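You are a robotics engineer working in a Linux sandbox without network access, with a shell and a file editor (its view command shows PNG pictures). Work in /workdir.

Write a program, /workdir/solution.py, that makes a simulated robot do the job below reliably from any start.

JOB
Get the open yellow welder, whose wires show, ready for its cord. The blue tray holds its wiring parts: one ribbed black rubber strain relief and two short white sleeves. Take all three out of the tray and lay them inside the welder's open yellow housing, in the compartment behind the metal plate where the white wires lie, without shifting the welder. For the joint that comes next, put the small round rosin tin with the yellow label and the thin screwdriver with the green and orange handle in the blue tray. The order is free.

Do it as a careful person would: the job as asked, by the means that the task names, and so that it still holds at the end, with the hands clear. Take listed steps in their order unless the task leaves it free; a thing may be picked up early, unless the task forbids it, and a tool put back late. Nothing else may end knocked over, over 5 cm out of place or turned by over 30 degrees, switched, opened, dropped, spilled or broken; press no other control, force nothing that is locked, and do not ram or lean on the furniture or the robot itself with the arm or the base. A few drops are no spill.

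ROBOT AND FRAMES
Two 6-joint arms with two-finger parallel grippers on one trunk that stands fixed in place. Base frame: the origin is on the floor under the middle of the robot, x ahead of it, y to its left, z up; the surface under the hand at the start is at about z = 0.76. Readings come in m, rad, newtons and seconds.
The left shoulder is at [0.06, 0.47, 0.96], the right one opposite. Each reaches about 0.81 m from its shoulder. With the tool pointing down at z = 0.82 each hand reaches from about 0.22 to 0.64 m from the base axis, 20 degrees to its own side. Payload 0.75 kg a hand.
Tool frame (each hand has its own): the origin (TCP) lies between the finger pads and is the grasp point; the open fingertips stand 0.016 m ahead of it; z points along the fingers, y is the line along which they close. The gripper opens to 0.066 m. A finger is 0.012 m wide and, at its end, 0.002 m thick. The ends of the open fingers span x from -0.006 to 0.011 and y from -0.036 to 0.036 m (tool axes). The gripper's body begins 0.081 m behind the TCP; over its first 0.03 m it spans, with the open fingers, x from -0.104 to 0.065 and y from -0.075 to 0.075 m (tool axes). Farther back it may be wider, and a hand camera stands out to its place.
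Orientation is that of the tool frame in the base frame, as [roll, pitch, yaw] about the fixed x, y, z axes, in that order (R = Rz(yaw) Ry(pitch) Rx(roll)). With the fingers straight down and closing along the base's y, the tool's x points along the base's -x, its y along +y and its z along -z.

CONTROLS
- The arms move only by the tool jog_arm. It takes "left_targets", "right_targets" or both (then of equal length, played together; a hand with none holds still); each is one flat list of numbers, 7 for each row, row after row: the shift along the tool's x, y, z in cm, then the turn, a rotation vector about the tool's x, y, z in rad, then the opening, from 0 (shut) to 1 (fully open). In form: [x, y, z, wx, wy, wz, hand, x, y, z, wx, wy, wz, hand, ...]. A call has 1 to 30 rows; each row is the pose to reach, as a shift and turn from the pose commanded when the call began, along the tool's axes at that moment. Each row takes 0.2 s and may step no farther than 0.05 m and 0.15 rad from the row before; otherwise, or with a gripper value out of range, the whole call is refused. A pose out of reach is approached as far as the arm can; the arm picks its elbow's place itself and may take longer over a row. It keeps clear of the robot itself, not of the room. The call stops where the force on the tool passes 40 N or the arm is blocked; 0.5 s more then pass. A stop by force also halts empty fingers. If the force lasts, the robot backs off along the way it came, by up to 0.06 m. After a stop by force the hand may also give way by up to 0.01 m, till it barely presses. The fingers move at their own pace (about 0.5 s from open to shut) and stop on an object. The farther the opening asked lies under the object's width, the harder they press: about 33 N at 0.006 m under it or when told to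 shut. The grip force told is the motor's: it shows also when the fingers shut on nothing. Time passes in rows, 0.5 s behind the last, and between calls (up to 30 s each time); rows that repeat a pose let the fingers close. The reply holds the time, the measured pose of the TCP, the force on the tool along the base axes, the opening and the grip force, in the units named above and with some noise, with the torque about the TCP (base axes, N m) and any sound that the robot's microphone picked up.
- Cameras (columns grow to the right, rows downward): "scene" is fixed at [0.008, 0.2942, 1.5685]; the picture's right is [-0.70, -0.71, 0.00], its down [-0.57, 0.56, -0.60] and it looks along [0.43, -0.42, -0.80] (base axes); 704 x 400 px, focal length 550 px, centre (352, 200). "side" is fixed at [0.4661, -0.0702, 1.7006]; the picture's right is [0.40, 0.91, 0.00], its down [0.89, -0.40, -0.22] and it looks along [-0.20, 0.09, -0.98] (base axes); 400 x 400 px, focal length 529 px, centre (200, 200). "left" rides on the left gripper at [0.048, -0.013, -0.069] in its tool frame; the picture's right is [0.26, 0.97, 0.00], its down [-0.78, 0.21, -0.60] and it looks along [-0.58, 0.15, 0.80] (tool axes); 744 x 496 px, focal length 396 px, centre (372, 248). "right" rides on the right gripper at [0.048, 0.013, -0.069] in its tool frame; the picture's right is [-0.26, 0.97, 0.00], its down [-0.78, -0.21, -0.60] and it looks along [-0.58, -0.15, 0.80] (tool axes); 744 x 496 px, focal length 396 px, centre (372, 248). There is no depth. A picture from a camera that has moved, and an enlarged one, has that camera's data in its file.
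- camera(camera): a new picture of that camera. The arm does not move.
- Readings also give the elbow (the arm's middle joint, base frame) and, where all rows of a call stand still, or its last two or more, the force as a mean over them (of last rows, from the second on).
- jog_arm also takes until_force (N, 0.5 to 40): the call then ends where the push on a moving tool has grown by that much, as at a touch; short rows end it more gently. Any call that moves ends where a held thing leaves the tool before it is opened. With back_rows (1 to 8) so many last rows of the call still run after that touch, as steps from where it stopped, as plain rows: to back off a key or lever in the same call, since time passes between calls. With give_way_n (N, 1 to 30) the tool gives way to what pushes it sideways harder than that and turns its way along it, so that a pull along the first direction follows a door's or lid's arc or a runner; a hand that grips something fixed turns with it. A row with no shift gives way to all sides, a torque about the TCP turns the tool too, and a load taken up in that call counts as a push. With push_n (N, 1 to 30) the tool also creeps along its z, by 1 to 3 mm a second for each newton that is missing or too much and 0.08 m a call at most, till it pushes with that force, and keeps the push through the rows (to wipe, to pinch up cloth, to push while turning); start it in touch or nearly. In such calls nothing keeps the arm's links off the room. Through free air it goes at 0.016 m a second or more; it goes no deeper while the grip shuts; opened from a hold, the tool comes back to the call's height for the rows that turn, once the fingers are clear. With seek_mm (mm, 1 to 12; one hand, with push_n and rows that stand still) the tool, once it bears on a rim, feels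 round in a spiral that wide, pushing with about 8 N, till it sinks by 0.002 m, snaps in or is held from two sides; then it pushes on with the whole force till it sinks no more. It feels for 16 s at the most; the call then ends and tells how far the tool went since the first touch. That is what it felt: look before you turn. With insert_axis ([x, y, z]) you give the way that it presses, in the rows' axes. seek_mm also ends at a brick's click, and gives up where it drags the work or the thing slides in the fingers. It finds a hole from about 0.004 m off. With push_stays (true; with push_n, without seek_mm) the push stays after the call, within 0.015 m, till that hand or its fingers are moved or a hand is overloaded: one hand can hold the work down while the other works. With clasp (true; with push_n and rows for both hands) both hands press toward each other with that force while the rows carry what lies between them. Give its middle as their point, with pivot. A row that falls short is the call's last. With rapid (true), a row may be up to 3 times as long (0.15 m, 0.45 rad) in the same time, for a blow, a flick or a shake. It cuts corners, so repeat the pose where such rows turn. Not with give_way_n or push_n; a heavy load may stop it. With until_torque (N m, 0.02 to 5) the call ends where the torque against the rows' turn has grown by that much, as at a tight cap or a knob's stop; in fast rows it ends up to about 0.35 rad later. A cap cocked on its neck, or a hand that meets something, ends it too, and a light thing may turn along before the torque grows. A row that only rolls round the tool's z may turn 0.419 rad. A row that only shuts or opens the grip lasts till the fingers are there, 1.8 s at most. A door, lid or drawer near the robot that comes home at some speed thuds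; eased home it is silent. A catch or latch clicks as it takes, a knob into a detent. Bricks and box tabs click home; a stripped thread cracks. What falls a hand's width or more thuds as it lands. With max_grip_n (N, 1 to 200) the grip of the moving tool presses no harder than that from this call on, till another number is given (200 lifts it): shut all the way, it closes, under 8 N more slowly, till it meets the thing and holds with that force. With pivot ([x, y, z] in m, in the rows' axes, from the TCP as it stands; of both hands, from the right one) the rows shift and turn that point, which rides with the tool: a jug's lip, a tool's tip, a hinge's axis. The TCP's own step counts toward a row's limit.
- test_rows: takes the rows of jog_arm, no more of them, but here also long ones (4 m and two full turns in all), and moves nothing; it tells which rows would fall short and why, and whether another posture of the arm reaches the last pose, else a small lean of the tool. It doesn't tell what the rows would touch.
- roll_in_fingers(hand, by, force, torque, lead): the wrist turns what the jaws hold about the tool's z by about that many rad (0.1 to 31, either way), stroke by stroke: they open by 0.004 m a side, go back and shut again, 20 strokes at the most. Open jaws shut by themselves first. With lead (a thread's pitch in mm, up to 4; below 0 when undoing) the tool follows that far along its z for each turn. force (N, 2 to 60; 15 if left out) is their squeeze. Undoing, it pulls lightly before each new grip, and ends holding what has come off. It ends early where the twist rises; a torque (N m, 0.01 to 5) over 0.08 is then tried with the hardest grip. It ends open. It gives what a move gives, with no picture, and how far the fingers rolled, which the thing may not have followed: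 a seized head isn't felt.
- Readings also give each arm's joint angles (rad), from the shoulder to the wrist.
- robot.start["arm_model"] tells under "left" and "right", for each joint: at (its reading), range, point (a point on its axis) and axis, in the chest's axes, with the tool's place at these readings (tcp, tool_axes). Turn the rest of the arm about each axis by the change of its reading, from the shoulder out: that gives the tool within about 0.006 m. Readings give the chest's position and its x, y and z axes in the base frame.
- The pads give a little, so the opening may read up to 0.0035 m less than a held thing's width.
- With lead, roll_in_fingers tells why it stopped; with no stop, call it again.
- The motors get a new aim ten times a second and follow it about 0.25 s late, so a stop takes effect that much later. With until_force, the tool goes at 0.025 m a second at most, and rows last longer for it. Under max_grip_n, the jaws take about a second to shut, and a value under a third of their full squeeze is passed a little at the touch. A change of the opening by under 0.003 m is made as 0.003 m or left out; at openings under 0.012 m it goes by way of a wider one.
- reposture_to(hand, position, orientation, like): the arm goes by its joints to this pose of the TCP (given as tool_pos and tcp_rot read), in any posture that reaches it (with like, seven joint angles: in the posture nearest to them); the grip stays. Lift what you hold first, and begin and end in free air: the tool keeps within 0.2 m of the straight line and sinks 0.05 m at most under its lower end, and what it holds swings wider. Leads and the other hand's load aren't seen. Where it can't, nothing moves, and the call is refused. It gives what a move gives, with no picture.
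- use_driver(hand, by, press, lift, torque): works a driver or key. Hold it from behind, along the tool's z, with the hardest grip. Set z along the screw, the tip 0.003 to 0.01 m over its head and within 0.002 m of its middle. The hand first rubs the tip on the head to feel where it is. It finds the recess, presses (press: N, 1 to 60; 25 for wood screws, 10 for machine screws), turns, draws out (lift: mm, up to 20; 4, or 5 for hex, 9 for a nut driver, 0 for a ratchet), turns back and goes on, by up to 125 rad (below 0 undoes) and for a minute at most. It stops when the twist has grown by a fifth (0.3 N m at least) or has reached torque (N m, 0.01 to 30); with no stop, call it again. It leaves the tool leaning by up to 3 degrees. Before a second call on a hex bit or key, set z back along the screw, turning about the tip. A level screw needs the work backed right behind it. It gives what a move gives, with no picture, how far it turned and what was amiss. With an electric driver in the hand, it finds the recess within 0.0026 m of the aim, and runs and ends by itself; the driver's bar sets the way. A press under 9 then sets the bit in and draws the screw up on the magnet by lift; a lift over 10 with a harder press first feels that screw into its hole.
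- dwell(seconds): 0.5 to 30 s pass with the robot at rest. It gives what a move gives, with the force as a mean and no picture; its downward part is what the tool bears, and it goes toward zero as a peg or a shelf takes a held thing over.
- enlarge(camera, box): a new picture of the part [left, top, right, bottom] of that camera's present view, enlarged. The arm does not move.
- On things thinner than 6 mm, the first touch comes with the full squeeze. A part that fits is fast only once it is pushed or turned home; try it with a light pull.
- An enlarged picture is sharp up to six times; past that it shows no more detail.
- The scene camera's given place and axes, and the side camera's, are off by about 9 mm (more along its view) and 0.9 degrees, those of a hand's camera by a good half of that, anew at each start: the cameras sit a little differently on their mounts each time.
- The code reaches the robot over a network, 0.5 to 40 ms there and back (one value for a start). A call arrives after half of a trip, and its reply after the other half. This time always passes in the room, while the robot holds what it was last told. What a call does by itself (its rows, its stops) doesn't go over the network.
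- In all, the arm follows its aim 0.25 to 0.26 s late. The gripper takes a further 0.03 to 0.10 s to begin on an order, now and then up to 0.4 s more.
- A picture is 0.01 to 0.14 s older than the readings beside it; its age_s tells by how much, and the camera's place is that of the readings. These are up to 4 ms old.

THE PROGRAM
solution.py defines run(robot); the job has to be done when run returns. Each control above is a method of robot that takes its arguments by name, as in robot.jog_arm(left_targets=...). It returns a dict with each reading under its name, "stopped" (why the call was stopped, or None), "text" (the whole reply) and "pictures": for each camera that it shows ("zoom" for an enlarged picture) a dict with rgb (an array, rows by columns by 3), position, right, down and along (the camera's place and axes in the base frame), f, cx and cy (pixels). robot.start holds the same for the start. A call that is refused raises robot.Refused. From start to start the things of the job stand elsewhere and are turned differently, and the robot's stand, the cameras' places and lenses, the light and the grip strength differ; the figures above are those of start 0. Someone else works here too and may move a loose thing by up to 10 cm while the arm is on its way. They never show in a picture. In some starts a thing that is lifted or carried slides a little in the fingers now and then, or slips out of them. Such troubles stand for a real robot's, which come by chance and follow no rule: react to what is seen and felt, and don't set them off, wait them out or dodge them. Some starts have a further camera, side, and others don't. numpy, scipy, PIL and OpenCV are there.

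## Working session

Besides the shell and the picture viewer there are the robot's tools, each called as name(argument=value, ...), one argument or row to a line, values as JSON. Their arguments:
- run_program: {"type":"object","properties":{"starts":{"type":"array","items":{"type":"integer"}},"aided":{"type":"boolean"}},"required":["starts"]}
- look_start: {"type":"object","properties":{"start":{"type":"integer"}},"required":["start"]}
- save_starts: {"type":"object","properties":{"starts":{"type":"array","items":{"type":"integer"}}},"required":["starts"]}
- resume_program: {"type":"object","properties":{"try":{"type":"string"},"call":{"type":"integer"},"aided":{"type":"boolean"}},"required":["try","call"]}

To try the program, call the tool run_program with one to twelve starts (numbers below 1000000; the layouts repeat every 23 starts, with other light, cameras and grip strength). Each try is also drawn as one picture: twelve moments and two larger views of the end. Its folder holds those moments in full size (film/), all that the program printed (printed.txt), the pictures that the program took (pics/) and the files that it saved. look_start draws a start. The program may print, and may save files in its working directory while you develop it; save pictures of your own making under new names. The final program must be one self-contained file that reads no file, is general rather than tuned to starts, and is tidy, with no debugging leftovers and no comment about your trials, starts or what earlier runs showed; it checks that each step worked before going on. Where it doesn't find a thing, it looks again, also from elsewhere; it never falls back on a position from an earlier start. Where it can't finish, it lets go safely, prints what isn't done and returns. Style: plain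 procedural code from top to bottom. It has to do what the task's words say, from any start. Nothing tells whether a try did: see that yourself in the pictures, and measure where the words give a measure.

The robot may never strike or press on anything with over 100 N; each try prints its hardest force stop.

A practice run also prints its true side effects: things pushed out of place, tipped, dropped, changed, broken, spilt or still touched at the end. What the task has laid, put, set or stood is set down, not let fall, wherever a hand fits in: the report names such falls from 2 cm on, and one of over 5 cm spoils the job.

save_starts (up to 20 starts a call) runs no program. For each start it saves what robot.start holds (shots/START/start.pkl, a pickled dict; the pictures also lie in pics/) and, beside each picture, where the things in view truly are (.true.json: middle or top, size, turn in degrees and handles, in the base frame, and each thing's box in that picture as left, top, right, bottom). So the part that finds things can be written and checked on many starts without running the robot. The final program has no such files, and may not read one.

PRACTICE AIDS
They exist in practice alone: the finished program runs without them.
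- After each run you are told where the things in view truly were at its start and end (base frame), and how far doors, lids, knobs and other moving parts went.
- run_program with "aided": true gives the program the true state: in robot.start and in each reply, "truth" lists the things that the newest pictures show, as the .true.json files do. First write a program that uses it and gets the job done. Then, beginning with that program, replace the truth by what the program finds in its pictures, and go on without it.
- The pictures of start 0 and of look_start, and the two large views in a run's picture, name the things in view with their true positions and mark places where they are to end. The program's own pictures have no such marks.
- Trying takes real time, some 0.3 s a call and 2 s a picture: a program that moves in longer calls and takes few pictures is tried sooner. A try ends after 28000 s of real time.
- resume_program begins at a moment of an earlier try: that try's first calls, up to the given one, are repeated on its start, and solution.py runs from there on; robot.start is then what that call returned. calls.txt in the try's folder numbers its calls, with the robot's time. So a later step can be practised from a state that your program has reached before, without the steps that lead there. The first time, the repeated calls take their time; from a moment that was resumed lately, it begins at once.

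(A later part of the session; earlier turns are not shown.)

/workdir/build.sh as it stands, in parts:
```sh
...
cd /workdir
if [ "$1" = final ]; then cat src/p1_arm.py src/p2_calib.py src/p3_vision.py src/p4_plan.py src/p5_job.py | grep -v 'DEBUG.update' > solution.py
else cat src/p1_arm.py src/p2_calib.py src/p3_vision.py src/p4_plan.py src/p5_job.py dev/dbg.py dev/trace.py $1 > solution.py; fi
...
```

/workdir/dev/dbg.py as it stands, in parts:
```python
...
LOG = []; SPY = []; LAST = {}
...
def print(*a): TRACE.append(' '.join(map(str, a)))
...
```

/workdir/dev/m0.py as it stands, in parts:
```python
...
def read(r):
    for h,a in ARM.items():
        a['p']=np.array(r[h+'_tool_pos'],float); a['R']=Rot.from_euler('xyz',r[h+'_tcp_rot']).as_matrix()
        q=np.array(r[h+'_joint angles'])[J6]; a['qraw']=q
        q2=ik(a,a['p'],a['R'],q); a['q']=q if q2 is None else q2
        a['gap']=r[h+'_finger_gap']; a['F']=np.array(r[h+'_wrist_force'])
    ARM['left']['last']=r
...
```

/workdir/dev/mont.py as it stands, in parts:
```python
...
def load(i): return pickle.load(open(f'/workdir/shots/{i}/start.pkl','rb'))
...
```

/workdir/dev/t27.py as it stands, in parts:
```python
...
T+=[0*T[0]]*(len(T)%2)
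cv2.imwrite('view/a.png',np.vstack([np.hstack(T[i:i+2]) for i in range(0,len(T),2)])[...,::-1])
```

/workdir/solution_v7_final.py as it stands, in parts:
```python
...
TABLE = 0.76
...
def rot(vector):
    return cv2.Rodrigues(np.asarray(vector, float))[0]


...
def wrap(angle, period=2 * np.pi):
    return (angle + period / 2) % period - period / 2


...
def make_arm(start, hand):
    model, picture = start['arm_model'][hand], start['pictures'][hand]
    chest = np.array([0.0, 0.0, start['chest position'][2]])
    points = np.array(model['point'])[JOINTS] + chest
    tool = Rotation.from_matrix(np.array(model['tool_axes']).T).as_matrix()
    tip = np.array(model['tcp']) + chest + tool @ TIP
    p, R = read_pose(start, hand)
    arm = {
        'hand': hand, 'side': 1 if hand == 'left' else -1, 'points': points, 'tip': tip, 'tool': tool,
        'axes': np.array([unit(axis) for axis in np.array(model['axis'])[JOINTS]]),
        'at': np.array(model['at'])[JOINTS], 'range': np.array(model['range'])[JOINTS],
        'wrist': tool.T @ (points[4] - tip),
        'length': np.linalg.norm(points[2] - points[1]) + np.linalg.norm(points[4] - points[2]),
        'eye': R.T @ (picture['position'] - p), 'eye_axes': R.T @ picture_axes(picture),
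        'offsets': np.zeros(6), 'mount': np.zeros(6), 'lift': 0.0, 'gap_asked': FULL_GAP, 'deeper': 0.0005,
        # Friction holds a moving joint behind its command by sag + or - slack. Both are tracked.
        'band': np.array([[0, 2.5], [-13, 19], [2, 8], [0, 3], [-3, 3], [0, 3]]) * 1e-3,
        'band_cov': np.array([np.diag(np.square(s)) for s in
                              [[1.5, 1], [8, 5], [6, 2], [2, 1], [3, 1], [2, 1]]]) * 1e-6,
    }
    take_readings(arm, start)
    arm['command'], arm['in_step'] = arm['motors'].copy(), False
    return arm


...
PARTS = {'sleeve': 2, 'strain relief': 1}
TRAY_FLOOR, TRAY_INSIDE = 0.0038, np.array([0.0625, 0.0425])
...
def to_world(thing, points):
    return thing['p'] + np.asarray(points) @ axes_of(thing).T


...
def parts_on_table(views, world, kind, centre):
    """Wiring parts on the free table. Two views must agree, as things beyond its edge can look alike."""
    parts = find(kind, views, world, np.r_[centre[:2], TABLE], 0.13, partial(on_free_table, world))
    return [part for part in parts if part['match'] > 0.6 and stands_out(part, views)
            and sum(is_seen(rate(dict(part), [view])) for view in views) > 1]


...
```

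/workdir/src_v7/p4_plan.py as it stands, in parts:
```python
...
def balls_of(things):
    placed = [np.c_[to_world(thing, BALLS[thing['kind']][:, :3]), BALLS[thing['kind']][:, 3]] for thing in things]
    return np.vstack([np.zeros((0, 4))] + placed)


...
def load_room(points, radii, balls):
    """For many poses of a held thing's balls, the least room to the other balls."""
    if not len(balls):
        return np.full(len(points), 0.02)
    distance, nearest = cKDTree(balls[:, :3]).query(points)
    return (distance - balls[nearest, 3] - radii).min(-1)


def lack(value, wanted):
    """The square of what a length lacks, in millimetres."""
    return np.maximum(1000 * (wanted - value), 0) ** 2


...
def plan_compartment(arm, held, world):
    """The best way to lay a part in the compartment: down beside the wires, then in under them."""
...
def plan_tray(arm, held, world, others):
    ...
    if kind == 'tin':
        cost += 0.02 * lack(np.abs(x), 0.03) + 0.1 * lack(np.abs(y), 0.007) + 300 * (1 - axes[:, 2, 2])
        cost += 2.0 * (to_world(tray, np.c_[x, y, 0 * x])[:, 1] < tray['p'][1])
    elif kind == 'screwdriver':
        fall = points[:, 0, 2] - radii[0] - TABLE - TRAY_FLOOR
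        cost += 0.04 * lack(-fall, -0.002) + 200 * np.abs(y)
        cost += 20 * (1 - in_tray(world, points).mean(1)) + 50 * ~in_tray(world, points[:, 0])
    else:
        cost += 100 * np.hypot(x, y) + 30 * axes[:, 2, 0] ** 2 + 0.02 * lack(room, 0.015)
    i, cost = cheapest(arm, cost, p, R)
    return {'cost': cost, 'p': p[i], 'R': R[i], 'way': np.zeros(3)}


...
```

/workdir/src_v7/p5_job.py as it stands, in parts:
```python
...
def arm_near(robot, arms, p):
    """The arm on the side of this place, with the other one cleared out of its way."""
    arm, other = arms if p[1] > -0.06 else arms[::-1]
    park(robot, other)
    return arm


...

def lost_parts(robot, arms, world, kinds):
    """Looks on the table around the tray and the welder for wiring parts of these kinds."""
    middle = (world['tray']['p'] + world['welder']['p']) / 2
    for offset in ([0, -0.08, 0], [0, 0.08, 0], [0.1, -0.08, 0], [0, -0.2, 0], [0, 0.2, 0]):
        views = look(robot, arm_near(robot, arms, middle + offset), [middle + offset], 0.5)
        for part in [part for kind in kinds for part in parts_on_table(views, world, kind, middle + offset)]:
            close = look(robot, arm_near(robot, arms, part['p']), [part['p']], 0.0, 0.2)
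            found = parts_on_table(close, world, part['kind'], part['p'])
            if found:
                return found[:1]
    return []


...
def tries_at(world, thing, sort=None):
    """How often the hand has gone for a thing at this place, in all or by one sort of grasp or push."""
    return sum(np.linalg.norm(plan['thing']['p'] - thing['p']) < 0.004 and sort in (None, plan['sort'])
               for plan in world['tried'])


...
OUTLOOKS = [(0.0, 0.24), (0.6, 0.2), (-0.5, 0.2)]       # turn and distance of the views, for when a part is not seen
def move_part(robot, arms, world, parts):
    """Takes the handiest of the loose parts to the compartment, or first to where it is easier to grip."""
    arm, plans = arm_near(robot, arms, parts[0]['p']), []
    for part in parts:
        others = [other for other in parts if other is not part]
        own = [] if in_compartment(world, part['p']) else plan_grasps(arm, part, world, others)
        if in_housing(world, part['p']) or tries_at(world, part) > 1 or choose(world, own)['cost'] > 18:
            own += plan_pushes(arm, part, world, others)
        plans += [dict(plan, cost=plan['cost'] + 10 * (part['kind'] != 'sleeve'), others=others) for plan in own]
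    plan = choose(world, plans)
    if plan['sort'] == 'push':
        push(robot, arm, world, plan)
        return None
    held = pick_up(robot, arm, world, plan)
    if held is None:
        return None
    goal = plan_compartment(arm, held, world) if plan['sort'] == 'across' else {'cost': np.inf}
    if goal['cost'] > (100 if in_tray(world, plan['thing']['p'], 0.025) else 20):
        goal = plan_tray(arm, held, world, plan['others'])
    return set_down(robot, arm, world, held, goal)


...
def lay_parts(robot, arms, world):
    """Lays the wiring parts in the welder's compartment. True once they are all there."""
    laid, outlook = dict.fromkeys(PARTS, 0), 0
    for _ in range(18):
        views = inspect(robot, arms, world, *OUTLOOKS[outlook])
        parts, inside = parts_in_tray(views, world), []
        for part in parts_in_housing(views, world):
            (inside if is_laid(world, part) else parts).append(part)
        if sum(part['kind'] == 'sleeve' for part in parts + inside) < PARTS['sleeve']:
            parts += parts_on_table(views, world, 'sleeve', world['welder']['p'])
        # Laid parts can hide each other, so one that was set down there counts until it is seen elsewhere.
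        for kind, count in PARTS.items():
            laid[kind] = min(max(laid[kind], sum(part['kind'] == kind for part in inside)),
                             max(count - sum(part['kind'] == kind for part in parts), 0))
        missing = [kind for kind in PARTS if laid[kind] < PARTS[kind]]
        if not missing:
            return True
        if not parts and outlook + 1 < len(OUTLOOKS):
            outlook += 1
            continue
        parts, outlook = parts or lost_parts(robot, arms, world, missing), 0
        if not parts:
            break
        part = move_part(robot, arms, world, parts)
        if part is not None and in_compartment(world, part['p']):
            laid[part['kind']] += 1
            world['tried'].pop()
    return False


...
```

View /workdir/view/e1.png

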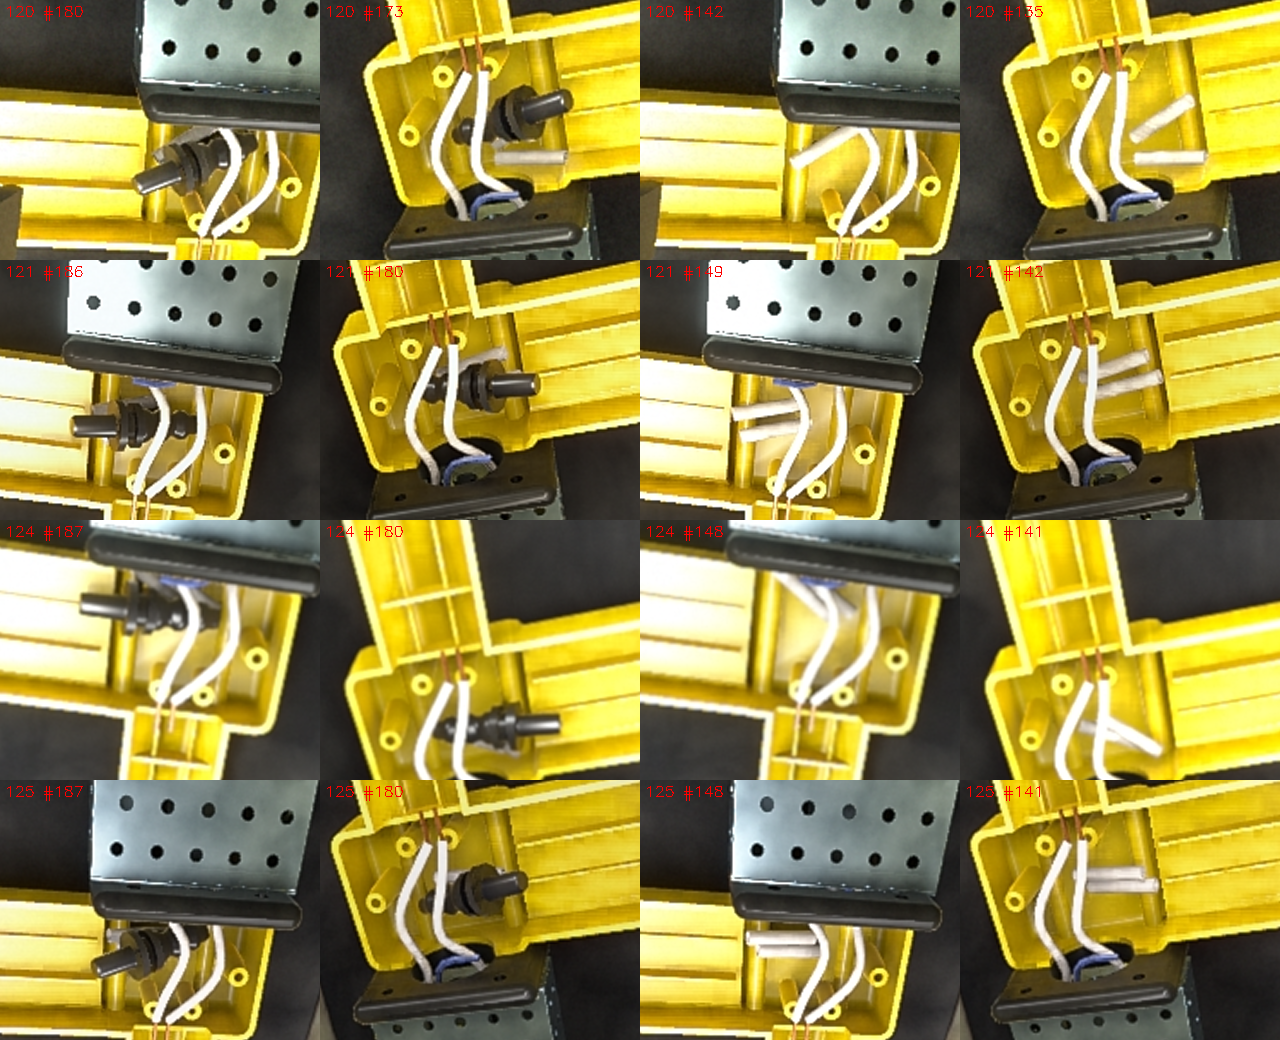

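View /workdir/view/e2.png

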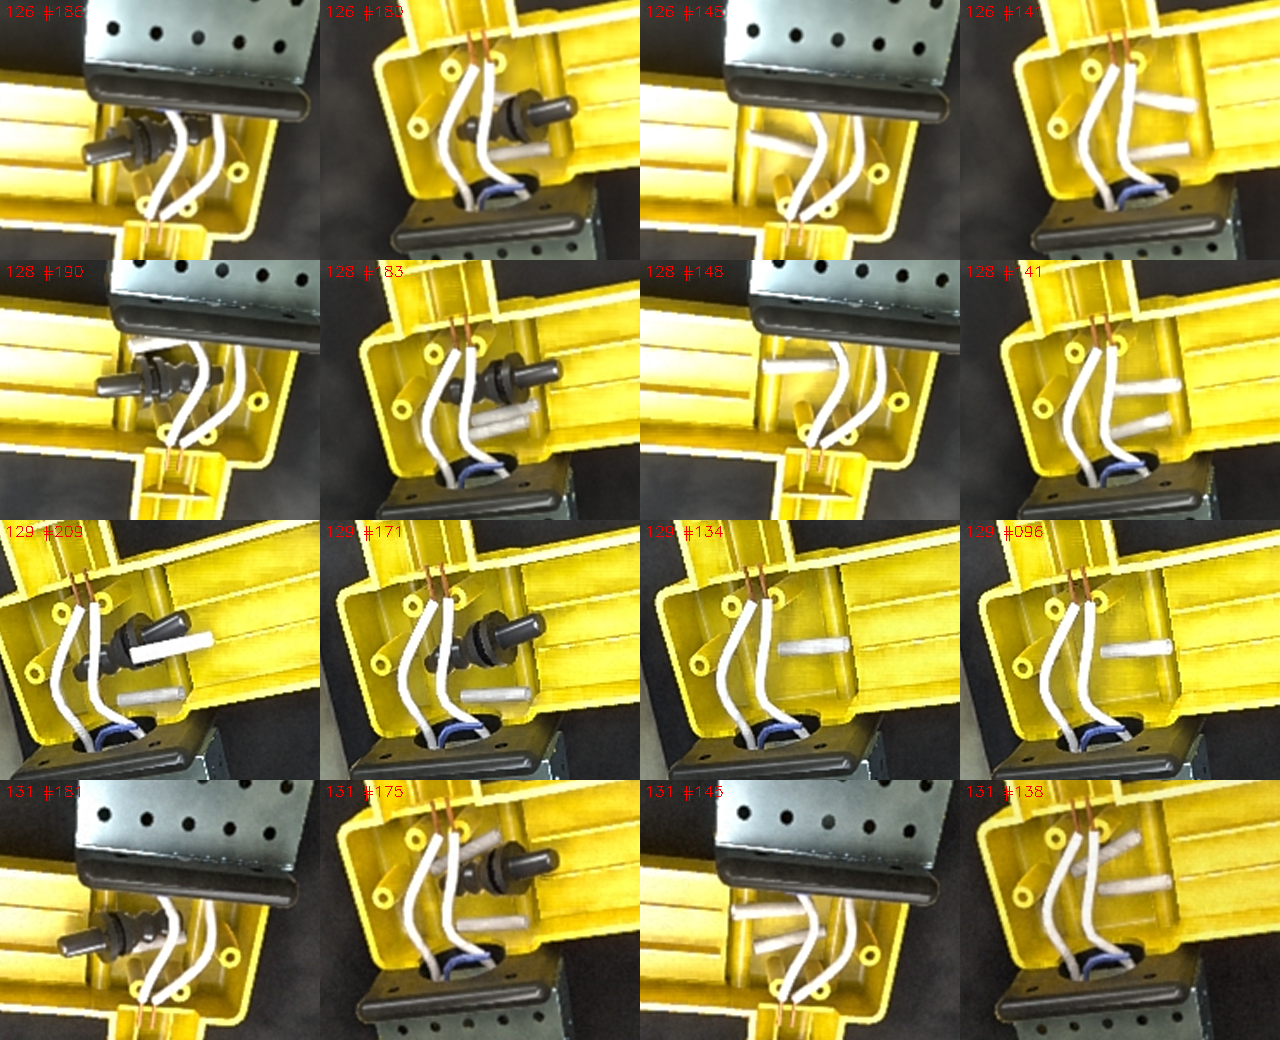

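View /workdir/runs/033_start130/film.png

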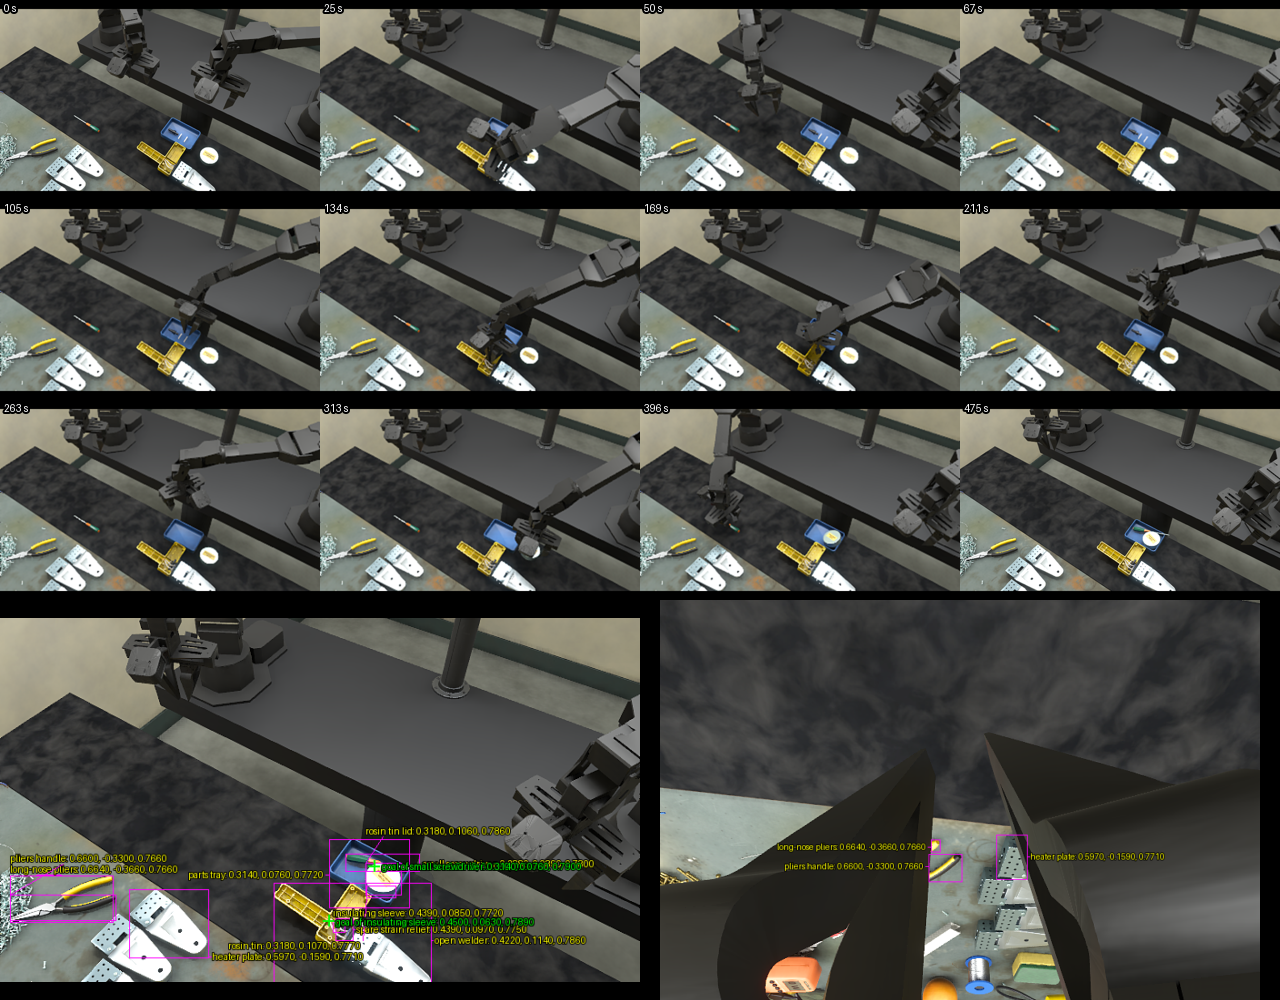

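```bash
cd /workdir && head -c 600 runs/033_start129/calls.txt; echo; ls runs/033_start129/pics | grep png | tr '\n' ' '; echo; cat > dev/crop.py <<'EOF'
"""crops round a base-frame point from an unaided run's pictures: python dev/crop.py RUN x y lo hi [width]"""
import sys,glob,json,cv2,numpy as np
run=sys.argv[1]; c=np.array([float(sys.argv[2]),float(sys.argv[3]),0.772]); lo,hi=int(sys.argv[4]),int(sys.argv[5]); W=float(sys.argv[6]) if len(sys.argv)>6 else 0.19
tiles=[]
for f in sorted(glob.glob(f'runs/{run}/pics/*.json')):
    n=int(f.split('/')[-1][:3])
    if not lo<=n<=hi or 'true' in f or not ('left' in f or 'right' in f): continue
    j=json.load(open(f)); d=c-j['position']; z=d@j['along']; u=j['cx']+j['f']*(d@j['right'])/z; v=j['cy']+j['f']*(d@j['down'])/z
    if z>0 and 80<u<660 and 20<v<330:
        im=cv2.imread(f[:-4]+'png'); Z=400/(W*396/z)
        t=cv2.warpAffine(im,np.array([[Z,0,200-Z*u],[0,Z,150-Z*v]]),(400,300),flags=cv2.INTER_CUBIC); cv2.putText(t,str(n),(4,16),0,0.5,(0,0,255),1); tiles.append(t)
print(len(tiles)); tiles=tiles[:9]; tiles+=[np.zeros((300,400,3),np.uint8)]*(-len(tiles)%3)
cv2.imwrite('view/a.png',np.vstack([np.hstack(tiles[i:i+3]) for i in range(0,len(tiles),3)]))
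EOF
python dev/crop.py 033_start129 0.365 0.009 90 200 && cp view/a.png view/e1.png; python dev/crop.py 033_start130 0.314 0.08 170 260 && cp view/a.png view/e2.png
```

```text
1 0.8 s reposture_to
2 3.5 s jog_arm
3 4.2 s reposture_to
4 6.9 s jog_arm
5 11.0 s jog_arm
6 11.0 s camera
7 13.3 s jog_arm
8 13.3 s camera
9 16.6 s jog_arm
10 16.6 s camera
11 19.6 s jog_arm
12 19.6 s camera
13 22.9 s jog_arm
14 22.9 s camera
15 25.9 s jog_arm
16 25.9 s camera
17 28.6 s jog_arm
18 28.6 s camera
19 32.1 s jog_arm
20 32.1 s camera
21 37.2 s jog_arm
22 41.4 s jog_arm
23 41.4 s camera
24 43.7 s jog_arm
25 43.7 s camera
26 47.0 s jog_arm
27 47.0 s camera
28 49.9 s jog_arm
29 49.9 s camera
30 53.3 s jog_arm
31 53.3 s camera
32 56.2 s jog_arm
33 56.2 s camera
34 58.5 s jog_arm
35 58
000_left.png 000_right.png 000_scene.png 000_side.png 007_left.png 010_left.png 012_left.png 015_left.png 017_left.png 020_left.png 022_left.png 025_left.png 029_right.png 032_right.png 034_right.png 037_right.png 039_right.png 042_right.png 044_right.png 047_right.png 052_left.png 054_left.png 057_left.png 059_left.png 068_left.png 096_left.png 099_left.png 101_left.png 104_left.png 110_left.png 134_left.png 136_left.png 138_left.png 141_left.png 147_left.png 171_left.png 173_left.png 176_left.png 178_left.png 183_left.png 209_left.png 212_left.png 214_left.png 216_left.png 218_left.png 221_left.png 223_left.png 225_left.png 230_left.png 256_left.png 258_left.png 261_left.png 263_left.png 266_right.png 269_right.png 271_right.png 273_right.png 281_right.png 312_left.png 314_left.png 316_left.png 318_left.png 320_left.png 323_left.png 
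9
14
```

View /workdir/view/e1.png

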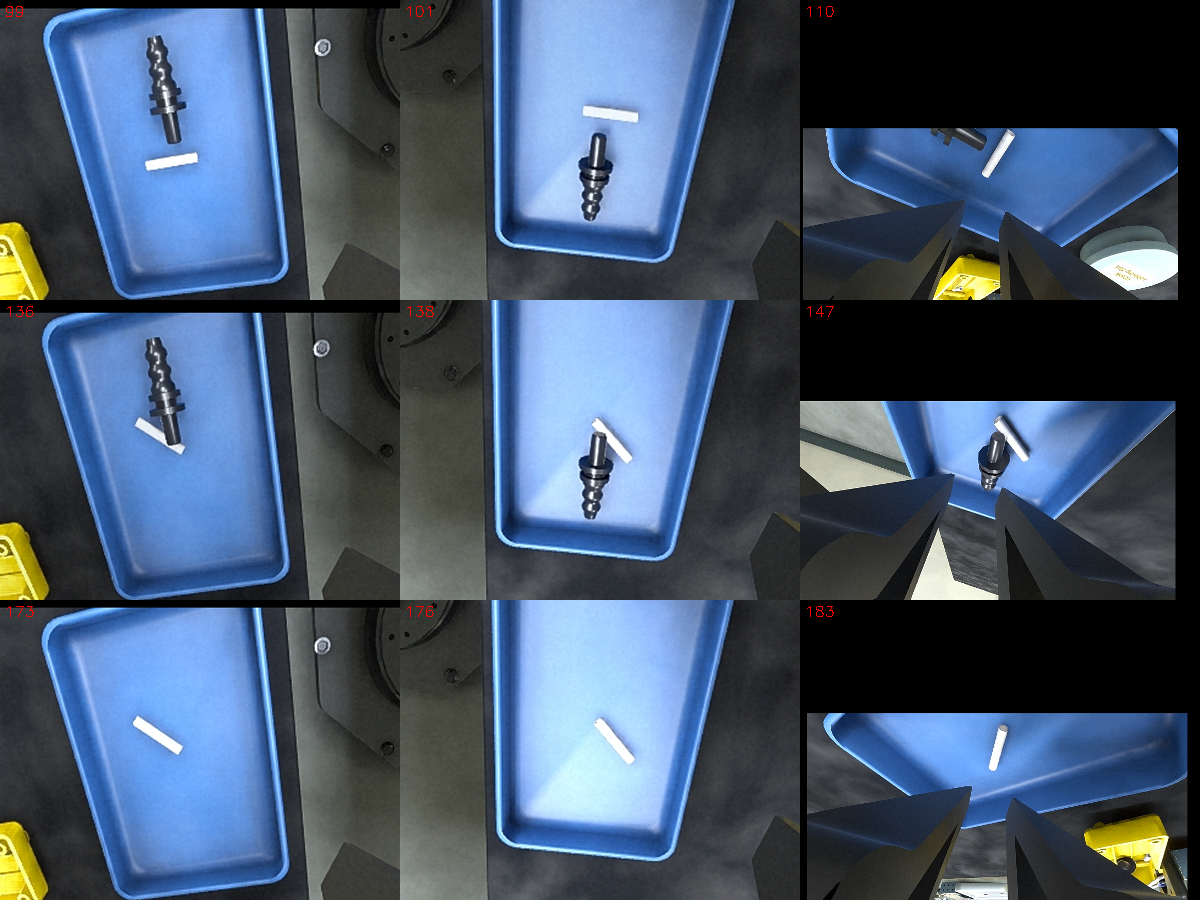

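View /workdir/view/e2.png

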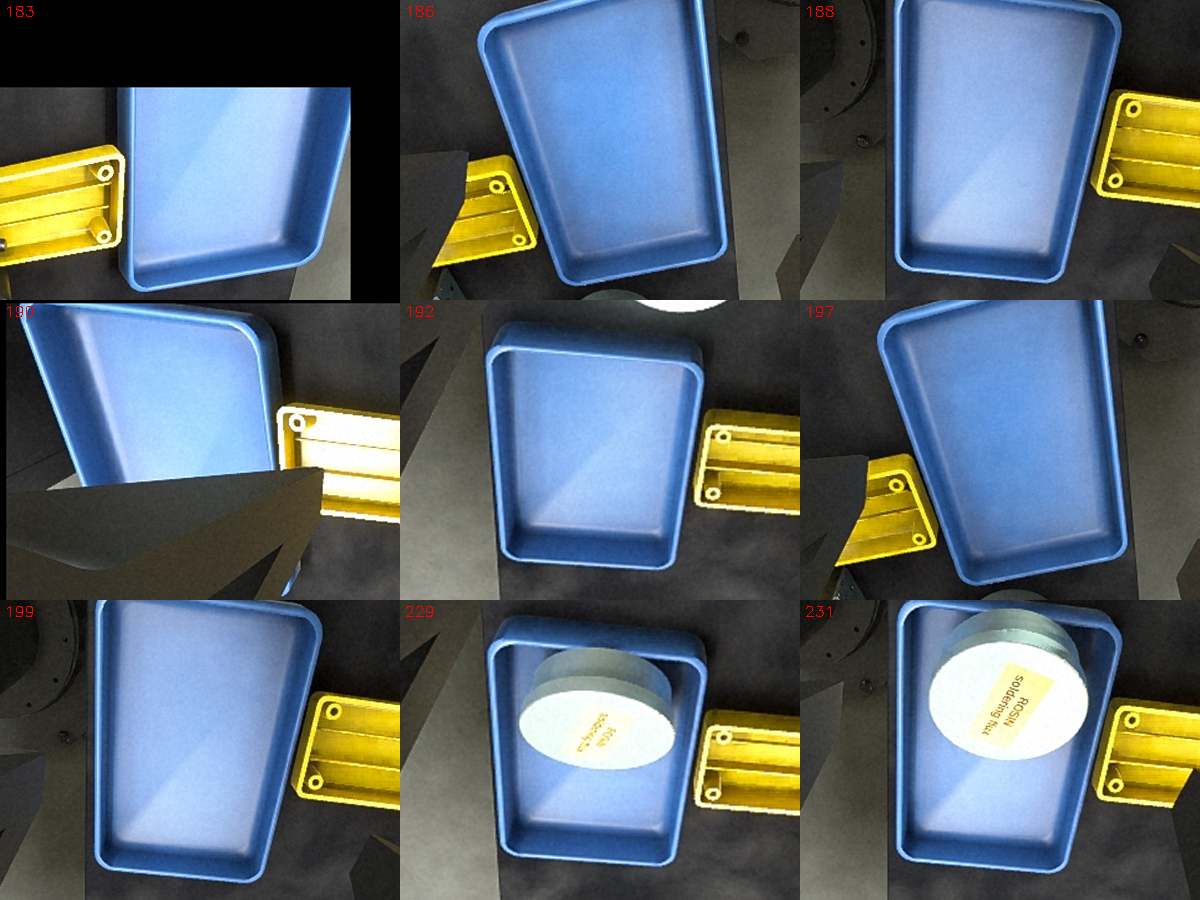

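```bash
cd /workdir && ./build.sh && sed -n 258,285p src/p4_plan.py && cat dev/trace.py | cut -c1-240
```

```text
    welder, radii = world['welder'], BALLS[held['kind']][:, 3]
    inward, balls = heading(welder['yaw']), balls_of([welder])
    balls = balls[np.linalg.norm(balls[:, :2] - welder['p'][:2] + 0.025 * inward[:2], axis=1) < 0.042]
    yaw, lean, roll, x, y, height = combinations(
        [-0.3, -0.15, 0, 0.15], [0.1, 0.2, 0.3, 0.4, 0.5, 0.6, 0.7], [-0.12, 0, 0.12], np.arange(-0.015, -0.002, 0.003),
        [-0.004, -0.002, 0, 0.002, 0.004], [0.003, 0.005, 0.007, 0.009, 0.011])
    R = pointing_down(welder['yaw'] + yaw, lean, roll)
    p, points = set_down_poses(held, world, R, to_world(welder, np.c_[x, y, 0 * x]), height)
    tips = p[:, None] + finger_points(held['swing'], [0.0]).reshape(-1, 3) @ R.transpose(0, 2, 1)
    cost = (0.5 * lack(hand_room(p, R, held['width'], held['swing'], balls), 0.005) + 0.03 * lack(x, -0.002)
            + lack((tips[..., 2] - support(world, tips)).min(1), 0.0035) + 100 * height + np.abs(yaw) + np.abs(roll))
    rough = cost + 0.6 * lack(load_room(points, radii, balls), 0.0045)
    rough[stretch(arm, p, R) >= MAX_STRETCH] = np.inf
    best, slope = combinations(np.argsort(rough)[:400], [0.0, 0.2, 0.4])
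    cost, p, R, points = cost[best], p[best], R[best], points[best]
    under_wires = np.maximum((to_local(welder, points)[..., 0] + radii).max(1) + 0.013, 0)
    way = under_wires[:, None] * (inward - slope[:, None] * UP)
    room, hand, over = np.full((3, len(p)), np.inf)
    for share in (0, 0.2, 0.45, 0.7, 1):
        load = points - share * way[:, None]
        room = np.minimum(room, load_room(load, radii, balls))
        hand = np.minimum(hand, hand_room(p - share * way, R, held['width'], held['width'], balls))
        over = np.minimum(over, (load[..., 2] - radii - support(world, load)).min(1))
    cost += 0.6 * lack(room, 0.0045) + 0.5 * lack(hand, 0.004) + lack(over, 0.0035) + slope
    i, cost = cheapest(arm, cost, p, R)
    return {'cost': cost, 'p': p[i], 'R': R[i], 'way': way[i]}




# ---- development tracing
def mm(x): return (np.array(x)*1e3).round(1).tolist()
NAMES={'tray':'parts tray','welder':'open welder','tin':'rosin tin','screwdriver':'small screwdriver','sleeve':'insulating sleeve','strain relief':'spare strain relief'}
def _truth(kind):
    out=[]
    for t in (SPY[0].truth or []):
        if t['name']==NAMES[kind]:
            p=np.array(t['centre']); y=np.radians(t['yaw'])
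            if kind=='welder': y+=np.pi/2; p=p+rot([0,0,y])@[0.027,-0.0275,0]
            if kind in('welder','tray'): p[2]=TABLE
            if kind=='tin': p[2]-=0.01
            out.append(thing_at(kind,p,y))
    return out
def _err(f):
    T=_truth(f['kind'])
    s=f"{f['kind'][:6]} m{f.get('match',0):.2f}"
    if not T: return s+f" at{mm(f['p'])}"
    t=min(T,key=lambda t:np.linalg.norm(t['p']-f['p'])); per=SHAPES[f['kind']]['period']
    return s+f" e{mm(f['p']-t['p'])} {np.degrees(wrap(f['yaw']-t['yaw'],per or 1e-9)):.0f}"
def _eul(R): r,p,y=Rotation.from_matrix(R).as_euler('xyz'); return np.array([wrap(y+np.pi),p,-wrap(r+np.pi)]).round(2).tolist()
def _wrap(name,after):
    f=globals()[name]
    def g(*a,**k):
        r=f(*a,**k); s=after(r,*a,**k)
        if s: print(f'[{len(LOG)-1}]',name,s)
        return r
    globals()[name]=g
def _keep(v,*a): DEBUG.setdefault('snaps',[]).append((len(LOG)-1,{k:x for k,x in v.items() if k!='colours'}))
_wrap('snap',_keep)
_wrap('calibrate',lambda r,arms,views:(DEBUG.update(arms=arms),f"{r} {len(views)} min good {DEBUG['good'].min():.0f}")[1])
_wrap('track',lambda r,world,kind,*a:(DEBUG.update(world=world),f"{r} "+(_err(world[kind]) if kind in world else kind))[1])
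for _n in ('parts_in_tray','parts_in_housing','parts_on_table'): _wrap(_n,lambda r,views,world,*a:' | '.join(_err(p)+(' IN' if in_compartment(world,p['p']) else '') for p in r) or 'none')
_wrap('hover',lambda r,robot,arm,p,R,h:f"{r} {mm(arm['p']-np.r_[p[:2],h])} R{_eul(R)} dR{np.degrees(rotvec(R.T@arm['R'])).round(1).tolist()} gap {arm['gap']}")
_wrap('lower',lambda r,robot,arm,p,**k:f"{mm(arm['p']-p)} gap {arm['gap']}")
_wrap('push',lambda r,robot,arm,world,plan:f"{plan['thing']['kind']} cost {plan['cost']:.0f} way {mm(plan['way'])} "+'done')
_wrap('pick_up',lambda r,robot,arm,world,g,*a:f"{g['thing']['kind']} {g['sort']} {g['cost']:.0f} "+(f"centre {mm(r['centre'])} gap {arm['gap']} grip {arm['grip']}" if r else 'FAILED'))
_wrap('plan_compartment',lambda r,arm,held,world,*a:f"cost {r['cost']:.1f} at {mm(to_local(world['welder'],r['p']+r['R']@held['centre']))}" if 'p' in r else 'inf')
_wrap('plan_tray',lambda r,arm,held,world,*a:f"cost {r['cost']:.1f} at {mm(to_local(world['tray'],r['p']+r['R']@held['centre']))}")
_wrap('set_down',lambda r,robot,arm,world,held,plan,*a:(f"{mm(to_local(world['welder' if r['kind'] in PARTS else 'tray'],r['p']))}" if r else 'LOST'))
_fit=fit
def fit(thing,views,*a,**k):
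    r=_fit(thing,views,*a,**k)
    import sys
    if sys._getframe(1).f_code.co_name=='still_there': print(f'[{len(LOG)-1}]   hover fit',_err(r),'moved',mm(r['p']-thing['p']),'seen',round(r['seen'],2))
    return r

def _truth_all():
    return {(t['name'],i):np.array(t['centre']) for n in NAMES.values() for i,t in enumerate([t for t in SPY[0].truth or [] if t['name']==n])}
```

run_program(
  starts=[121,122,129,130],
  aided=true,
)

```text
start 121: the program ran to its end; ended at 454 s after 260 calls; force stops 0; side effects: none; picture: runs/034_start121/film.png
truly, at the start (base frame, m): spare strain relief middle [0.32, 0.03, 0.772], turned -90.0 degrees; open welder middle [0.422, 0.114, 0.786], turned -90.0 degrees; insulating sleeve middle [0.32, 0.06, 0.766], turned 0.0 degrees; insulating sleeve middle [0.32, 0.085, 0.766], turned 0.0 degrees; rosin tin middle [0.34, 0.19, 0.77], turned -90.0 degrees; parts tray middle [0.315, 0.059, 0.772], turned -90.0 degrees; small screwdriver middle [0.438, -0.175, 0.766], turned 27.0 degrees; rosin tin lid middle [0.34, 0.19, 0.779], turned -90.0 degrees; heater plate middle [0.597, -0.159, 0.771], turned -92.0 degrees; short screw middle [0.585, 0.16, 0.762], turned 20.0 degrees; housing cover middle [0.648, 0.194, 0.808], turned -86.0 degrees; heater plate middle [0.666, -0.176, 0.771], turned -90.0 degrees; closed welder middle [0.644, 0.268, 0.786], turned -86.0 degrees; short screw middle [0.61, 0.44, 0.762], turned 160.0 degrees; housing cover middle [0.717, 0.028, 0.773], turned -82.0 degrees
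truly, at the end (base frame, m): spare strain relief middle [0.441, 0.091, 0.779], turned -3.0 degrees; open welder middle [0.422, 0.114, 0.786], turned -90.0 degrees; rosin tin middle [0.309, 0.083, 0.774], turned -110.0 degrees; parts tray middle [0.315, 0.068, 0.772], turned -90.0 degrees; small screwdriver middle [0.345, 0.08, 0.78], turned 84.0 degrees; rosin tin lid middle [0.309, 0.083, 0.783], turned -110.0 degrees; short screw middle [0.61, 0.44, 0.762], turned 160.0 degrees; long-nose pliers middle [0.664, -0.366, 0.766], turned -35.0 degrees; heater plate middle [0.597, -0.159, 0.771], turned -92.0 degrees; housing cover middle [0.648, 0.194, 0.808], turned -86.0 degrees; closed welder middle [0.644, 0.268, 0.786], turned -86.0 degrees; pliers handle middle [0.66, -0.33, 0.766], turned to 0.0 degrees (shut 0.0, open 28.0); heater plate middle [0.666, -0.176, 0.771], turned -90.0 degrees
truly, parts that move: pliers handle turns from 0 (shut) to 28 (open) degrees: 0 at the start, 0 to 0 on the way, 0 at the end
   ## call 60 parts tray moved [1.0, 5.0, 0.0]
   ## call 97 parts tray moved [-1.0, 3.0, 0.0]
Done.

start 122: the program ran to its end; ended at 463 s after 253 calls; force stops 0; side effects: none; picture: runs/034_start122/film.png
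truly, at the start (base frame, m): spare strain relief middle [0.393, 0.106, 0.772], turned 90.0 degrees; open welder middle [0.523, 0.113, 0.786], turned -90.0 degrees; insulating sleeve middle [0.393, 0.076, 0.766], turned -180.0 degrees; insulating sleeve middle [0.393, 0.051, 0.766], turned -180.0 degrees; rosin tin middle [0.44, 0.19, 0.77], turned -90.0 degrees; parts tray middle [0.398, 0.077, 0.772], turned 90.0 degrees; small screwdriver middle [0.429, -0.329, 0.766], turned -157.0 degrees; rosin tin lid middle [0.44, 0.19, 0.779], turned -90.0 degrees
truly, at the end (base frame, m): spare strain relief middle [0.54, 0.097, 0.776], turned 1.0 degrees; open welder middle [0.523, 0.113, 0.786], turned -90.0 degrees; insulating sleeve middle [0.538, 0.088, 0.772], turned 180.0 degrees; rosin tin middle [0.394, 0.098, 0.774], turned -28.0 degrees; parts tray middle [0.399, 0.081, 0.772], turned 92.0 degrees; small screwdriver middle [0.435, 0.101, 0.781], turned 89.0 degrees; rosin tin lid middle [0.394, 0.098, 0.783], turned -28.0 degrees
truly, parts that move: pliers handle turns from 0 (shut) to 28 (open) degrees: 0 at the start, 0 to 0 on the way, 0 at the end
   ## call 97 parts tray moved [1.0, 4.0, 2.0]
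Done.

start 129: the program ran to its end; ended at 447 s after 249 calls; force stops 0; side effects: none; picture: runs/034_start129/film.png
truly, at the start (base frame, m): spare strain relief middle [0.37, -0.02, 0.772], turned -90.0 degrees; open welder middle [0.512, 0.077, 0.786], turned -90.0 degrees; insulating sleeve middle [0.37, 0.01, 0.766], turned 0.0 degrees; insulating sleeve middle [0.37, 0.035, 0.766], turned 0.0 degrees; rosin tin middle [0.39, 0.14, 0.77], turned -90.0 degrees; parts tray middle [0.365, 0.009, 0.772], turned -90.0 degrees; small screwdriver middle [0.522, -0.285, 0.766], turned -65.0 degrees; rosin tin lid middle [0.39, 0.14, 0.779], turned -90.0 degrees; heater plate middle [0.647, -0.209, 0.771], turned -92.0 degrees; short screw middle [0.635, 0.11, 0.762], turned 20.0 degrees
truly, at the end (base frame, m): spare strain relief middle [0.525, 0.047, 0.778], turned 4.0 degrees; open welder middle [0.512, 0.077, 0.786], turned -90.0 degrees; rosin tin middle [0.36, 0.027, 0.774], turned -80.0 degrees; parts tray middle [0.365, 0.009, 0.772], turned -90.0 degrees; small screwdriver middle [0.394, 0.02, 0.78], turned 83.0 degrees; rosin tin lid middle [0.36, 0.027, 0.783], turned -80.0 degrees; heater plate middle [0.647, -0.209, 0.771], turned -92.0 degrees; short screw middle [0.66, 0.39, 0.762], turned 160.0 degrees
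truly, parts that move: pliers handle turns from 0 (shut) to 28 (open) degrees: 0 at the start, 0 to 0 on the way, 0 at the end
Done.

start 130: the program ran to its end; ended at 465 s after 255 calls; force stops 0; side effects: none; picture: runs/034_start130/film.png
truly, at the start (base frame, m): spare strain relief middle [0.32, 0.03, 0.772], turned -90.0 degrees; open welder middle [0.422, 0.114, 0.786], turned -90.0 degrees; insulating sleeve middle [0.32, 0.06, 0.766], turned 0.0 degrees; insulating sleeve middle [0.32, 0.085, 0.766], turned 0.0 degrees; rosin tin middle [0.34, 0.19, 0.77], turned -90.0 degrees; parts tray middle [0.315, 0.059, 0.772], turned -90.0 degrees; small screwdriver middle [0.472, -0.284, 0.766], turned -91.0 degrees; rosin tin lid middle [0.34, 0.19, 0.779], turned -90.0 degrees; heater plate middle [0.597, -0.159, 0.771], turned -92.0 degrees; short screw middle [0.585, 0.16, 0.762], turned 20.0 degrees; heater plate middle [0.666, -0.176, 0.771], turned -90.0 degrees; housing cover middle [0.648, 0.194, 0.808], turned -86.0 degrees
truly, at the end (base frame, m): spare strain relief middle [0.44, 0.092, 0.777], turned -11.0 degrees; open welder middle [0.422, 0.114, 0.786], turned -90.0 degrees; insulating sleeve middle [0.441, 0.084, 0.771], turned 21.0 degrees; insulating sleeve middle [0.44, 0.1, 0.77], turned 1.0 degrees; rosin tin middle [0.312, 0.084, 0.774], turned -76.0 degrees; parts tray middle [0.316, 0.066, 0.772], turned -91.0 degrees; small screwdriver middle [0.347, 0.077, 0.78], turned 77.0 degrees; rosin tin lid middle [0.312, 0.084, 0.783], turned -76.0 degrees; short screw middle [0.61, 0.44, 0.762], turned 160.0 degrees; heater plate middle [0.597, -0.159, 0.771], turned -92.0 degrees; long-nose pliers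 middle [0.664, -0.366, 0.766], turned -35.0 degrees; housing cover middle [0.648, 0.194, 0.808], turned -86.0 degrees; closed welder middle [0.644, 0.268, 0.786], turned -86.0 degrees; pliers handle middle [0.66, -0.33, 0.766], turned to 0.0 degrees (shut 0.0, open 28.0)
truly, parts that move: pliers handle turns from 0 (shut) to 28 (open) degrees: 0 at the start, 0 to 0 on the way, 0 at the end
   ## call 60 parts tray moved [0.0, 8.0, -1.0]
Done.
```

```bash
cd /workdir && python - <<'EOF'
p='src/p5_job.py'; s=open(p).read()
def sub(old,new):
    global s
    assert s.count(old)==1,old
    s=s.replace(old,new)
sub('''def lost_parts(robot, arms, world, kinds):
    """Looks on the table around the tray and the welder for wiring parts of these kinds."""''',
'''def lost_parts(robot, arms, world, kind):
    """Looks on the table around the tray and the welder for a wiring part of this kind."""''')
sub('''        for part in [part for kind in kinds for part in parts_on_table(views, world, kind, middle + offset)]:
''','''        for part in parts_on_table(views, world, kind, middle + offset):
''')
sub("found = parts_on_table(close, world, part['kind'], part['p'])","found = parts_on_table(close, world, kind, part['p'])")
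sub('''    """Takes the handiest of the loose parts to the compartment, or first to where it is easier to grip."""
    arm, plans = arm_near(robot, arms, parts[0]['p']), []
    for part in parts:
        others = [other for other in parts if other is not part]
''','''    """Takes the handiest of the loose parts to the compartment, or first to where it is easier to grip.

    The strain relief leaves the fingers no room there, so it waits for the sleeves, or is moved out of their way.
    """
    arm, plans = arm_near(robot, arms, parts[0]['p']), []
    sleeves = [part for part in parts if part['kind'] == 'sleeve' and tries_at(world, part) < 4]
    for part in parts:
        early, balls = bool(sleeves) and part['kind'] != 'sleeve', balls_of([part])
        if early and load_room(balls[:, :3], balls[:, 3], balls_of(sleeves)) > 0.009:
            continue
        others = [other for other in parts if other is not part]
''')
sub('''        plans += [dict(plan, cost=plan['cost'] + 10 * (part['kind'] != 'sleeve'), others=others) for plan in own]
''','''        plans += [dict(plan, cost=plan['cost'] + 10 * early, early=early, others=others) for plan in own]
''')
sub('''    goal = plan_compartment(arm, held, world) if plan['sort'] == 'across' else {'cost': np.inf}
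''','''    goal = plan_compartment(arm, held, world) if plan['sort'] == 'across' and not plan['early'] else {'cost': np.inf}
''')
sub('''    laid, outlook = dict.fromkeys(PARTS, 0), 0
    for _ in range(18):
''','''    laid, outlook, given_up = dict.fromkeys(PARTS, 0), 0, []
    for _ in range(22):
''')
sub('''        missing = [kind for kind in PARTS if laid[kind] < PARTS[kind]]
        if not missing:
            return True
        if not parts and outlook + 1 < len(OUTLOOKS):
            outlook += 1
            continue
        parts, outlook = parts or lost_parts(robot, arms, world, missing), 0
        if not parts:
            break
        part = move_part(robot, arms, world, parts)
''','''        due = [kind for kind in PARTS if laid[kind] < PARTS[kind] and kind not in given_up]
        if not due and not parts:
            return laid == PARTS
        if due and all(part['kind'] != due[0] for part in parts):
            outlook = (outlook + 1) % len(OUTLOOKS)
            if outlook:
                continue
            lost = lost_parts(robot, arms, world, due[0])
            if not lost:
                given_up.append(due[0])
                continue
            parts = lost + parts
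        part, outlook = move_part(robot, arms, world, parts), 0
''')
open(p,'w').write(s)
p='src/p4_plan.py'; s=open(p).read()
sub("30 * axes[:, 2, 0] ** 2 + 0.02 * lack(room, 0.015)","30 * axes[:, 2, 0] ** 2 + 0.08 * lack(room, 0.015)")
open(p,'w').write(s)
EOF
cat > dev/x3e.py <<'EOF'

# ---- practice only: the second sleeve is put back against the strain relief
SEEN=[]
_set_down=set_down
def set_down(robot,arm,world,held,plan):
    if held['kind']=='sleeve':
        SEEN.append(1)
        if len(SEEN)==2:
            relief=world['tried'][-1]['others'][0]; back=held['back']
            rng=np.random.default_rng(int(abs(robot.start['left_wrist_force'][0]*1000+robot.start['left_tool_pos'][2]*1e4)))
            spot=to_world(relief,[rng.uniform(0.0,0.02),rng.choice([-1,1])*0.011,0]); spot[2]=TABLE+TRAY_FLOOR+0.012
            along=back['R']@held['axes'][:,0]
            R=rot([0,0,wrap(relief['yaw']-np.arctan2(along[1],along[0]),np.pi)*rng.uniform(0.6,1.0)])@back['R']
            plan=dict(back,p=spot-R@held['centre'],R=R)
            print('   DROP beside relief',len(LOG)-1)
    return _set_down(robot,arm,world,held,plan)
EOF
./build.sh dev/x3e.py && awk 'length>120' src/*.py | grep -v DEBUG | wc -l && sed -n '/^def move_part/,/^def is_stowed/p' src/p5_job.py
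```

```text
0
def move_part(robot, arms, world, parts):
    """Takes the handiest of the loose parts to the compartment, or first to where it is easier to grip.

    The strain relief leaves the fingers no room there, so it waits for the sleeves, or is moved out of their way.
    """
    arm, plans = arm_near(robot, arms, parts[0]['p']), []
    sleeves = [part for part in parts if part['kind'] == 'sleeve' and tries_at(world, part) < 4]
    for part in parts:
        early, balls = bool(sleeves) and part['kind'] != 'sleeve', balls_of([part])
        if early and load_room(balls[:, :3], balls[:, 3], balls_of(sleeves)) > 0.009:
            continue
        others = [other for other in parts if other is not part]
        own = [] if in_compartment(world, part['p']) else plan_grasps(arm, part, world, others)
        if in_housing(world, part['p']) or tries_at(world, part) > 1 or choose(world, own)['cost'] > 18:
            own += plan_pushes(arm, part, world, others)
        plans += [dict(plan, cost=plan['cost'] + 10 * early, early=early, others=others) for plan in own]
    plan = choose(world, plans)
    if plan['sort'] == 'push':
        push(robot, arm, world, plan)
        return None
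    held = pick_up(robot, arm, world, plan)
    if held is None:
        return None
    goal = plan_compartment(arm, held, world) if plan['sort'] == 'across' and not plan['early'] else {'cost': np.inf}
    if goal['cost'] > (100 if in_tray(world, plan['thing']['p'], 0.025) else 20):
        goal = plan_tray(arm, held, world, plan['others'])
    return set_down(robot, arm, world, held, goal)


def is_laid(world, part):
    """True for a part well inside the compartment, or for one just inside that a push has not moved."""
    limit = -0.025 if tries_at(world, part) else -0.016
    return in_housing(world, part['p']) and to_local(world['welder'], part['p'])[0] > limit


def lay_parts(robot, arms, world):
    """Lays the wiring parts in the welder's compartment. True once they are all there."""
    laid, outlook, given_up = dict.fromkeys(PARTS, 0), 0, []
    for _ in range(22):
        views = inspect(robot, arms, world, *OUTLOOKS[outlook])
        parts, inside = parts_in_tray(views, world), []
        for part in parts_in_housing(views, world):
            (inside if is_laid(world, part) else parts).append(part)
        if sum(part['kind'] == 'sleeve' for part in parts + inside) < PARTS['sleeve']:
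            parts += parts_on_table(views, world, 'sleeve', world['welder']['p'])
        # Laid parts can hide each other, so one that was set down there counts until it is seen elsewhere.
        for kind, count in PARTS.items():
            laid[kind] = min(max(laid[kind], sum(part['kind'] == kind for part in inside)),
                             max(count - sum(part['kind'] == kind for part in parts), 0))
        due = [kind for kind in PARTS if laid[kind] < PARTS[kind] and kind not in given_up]
        if not due and not parts:
            return laid == PARTS
        if due and all(part['kind'] != due[0] for part in parts):
            outlook = (outlook + 1) % len(OUTLOOKS)
            if outlook:
                continue
            lost = lost_parts(robot, arms, world, due[0])
            if not lost:
                given_up.append(due[0])
                continue
            parts = lost + parts
        part, outlook = move_part(robot, arms, world, parts), 0
        if part is not None and in_compartment(world, part['p']):
            laid[part['kind']] += 1
            world['tried'].pop()
    return False


def is_stowed(world, kind):
```

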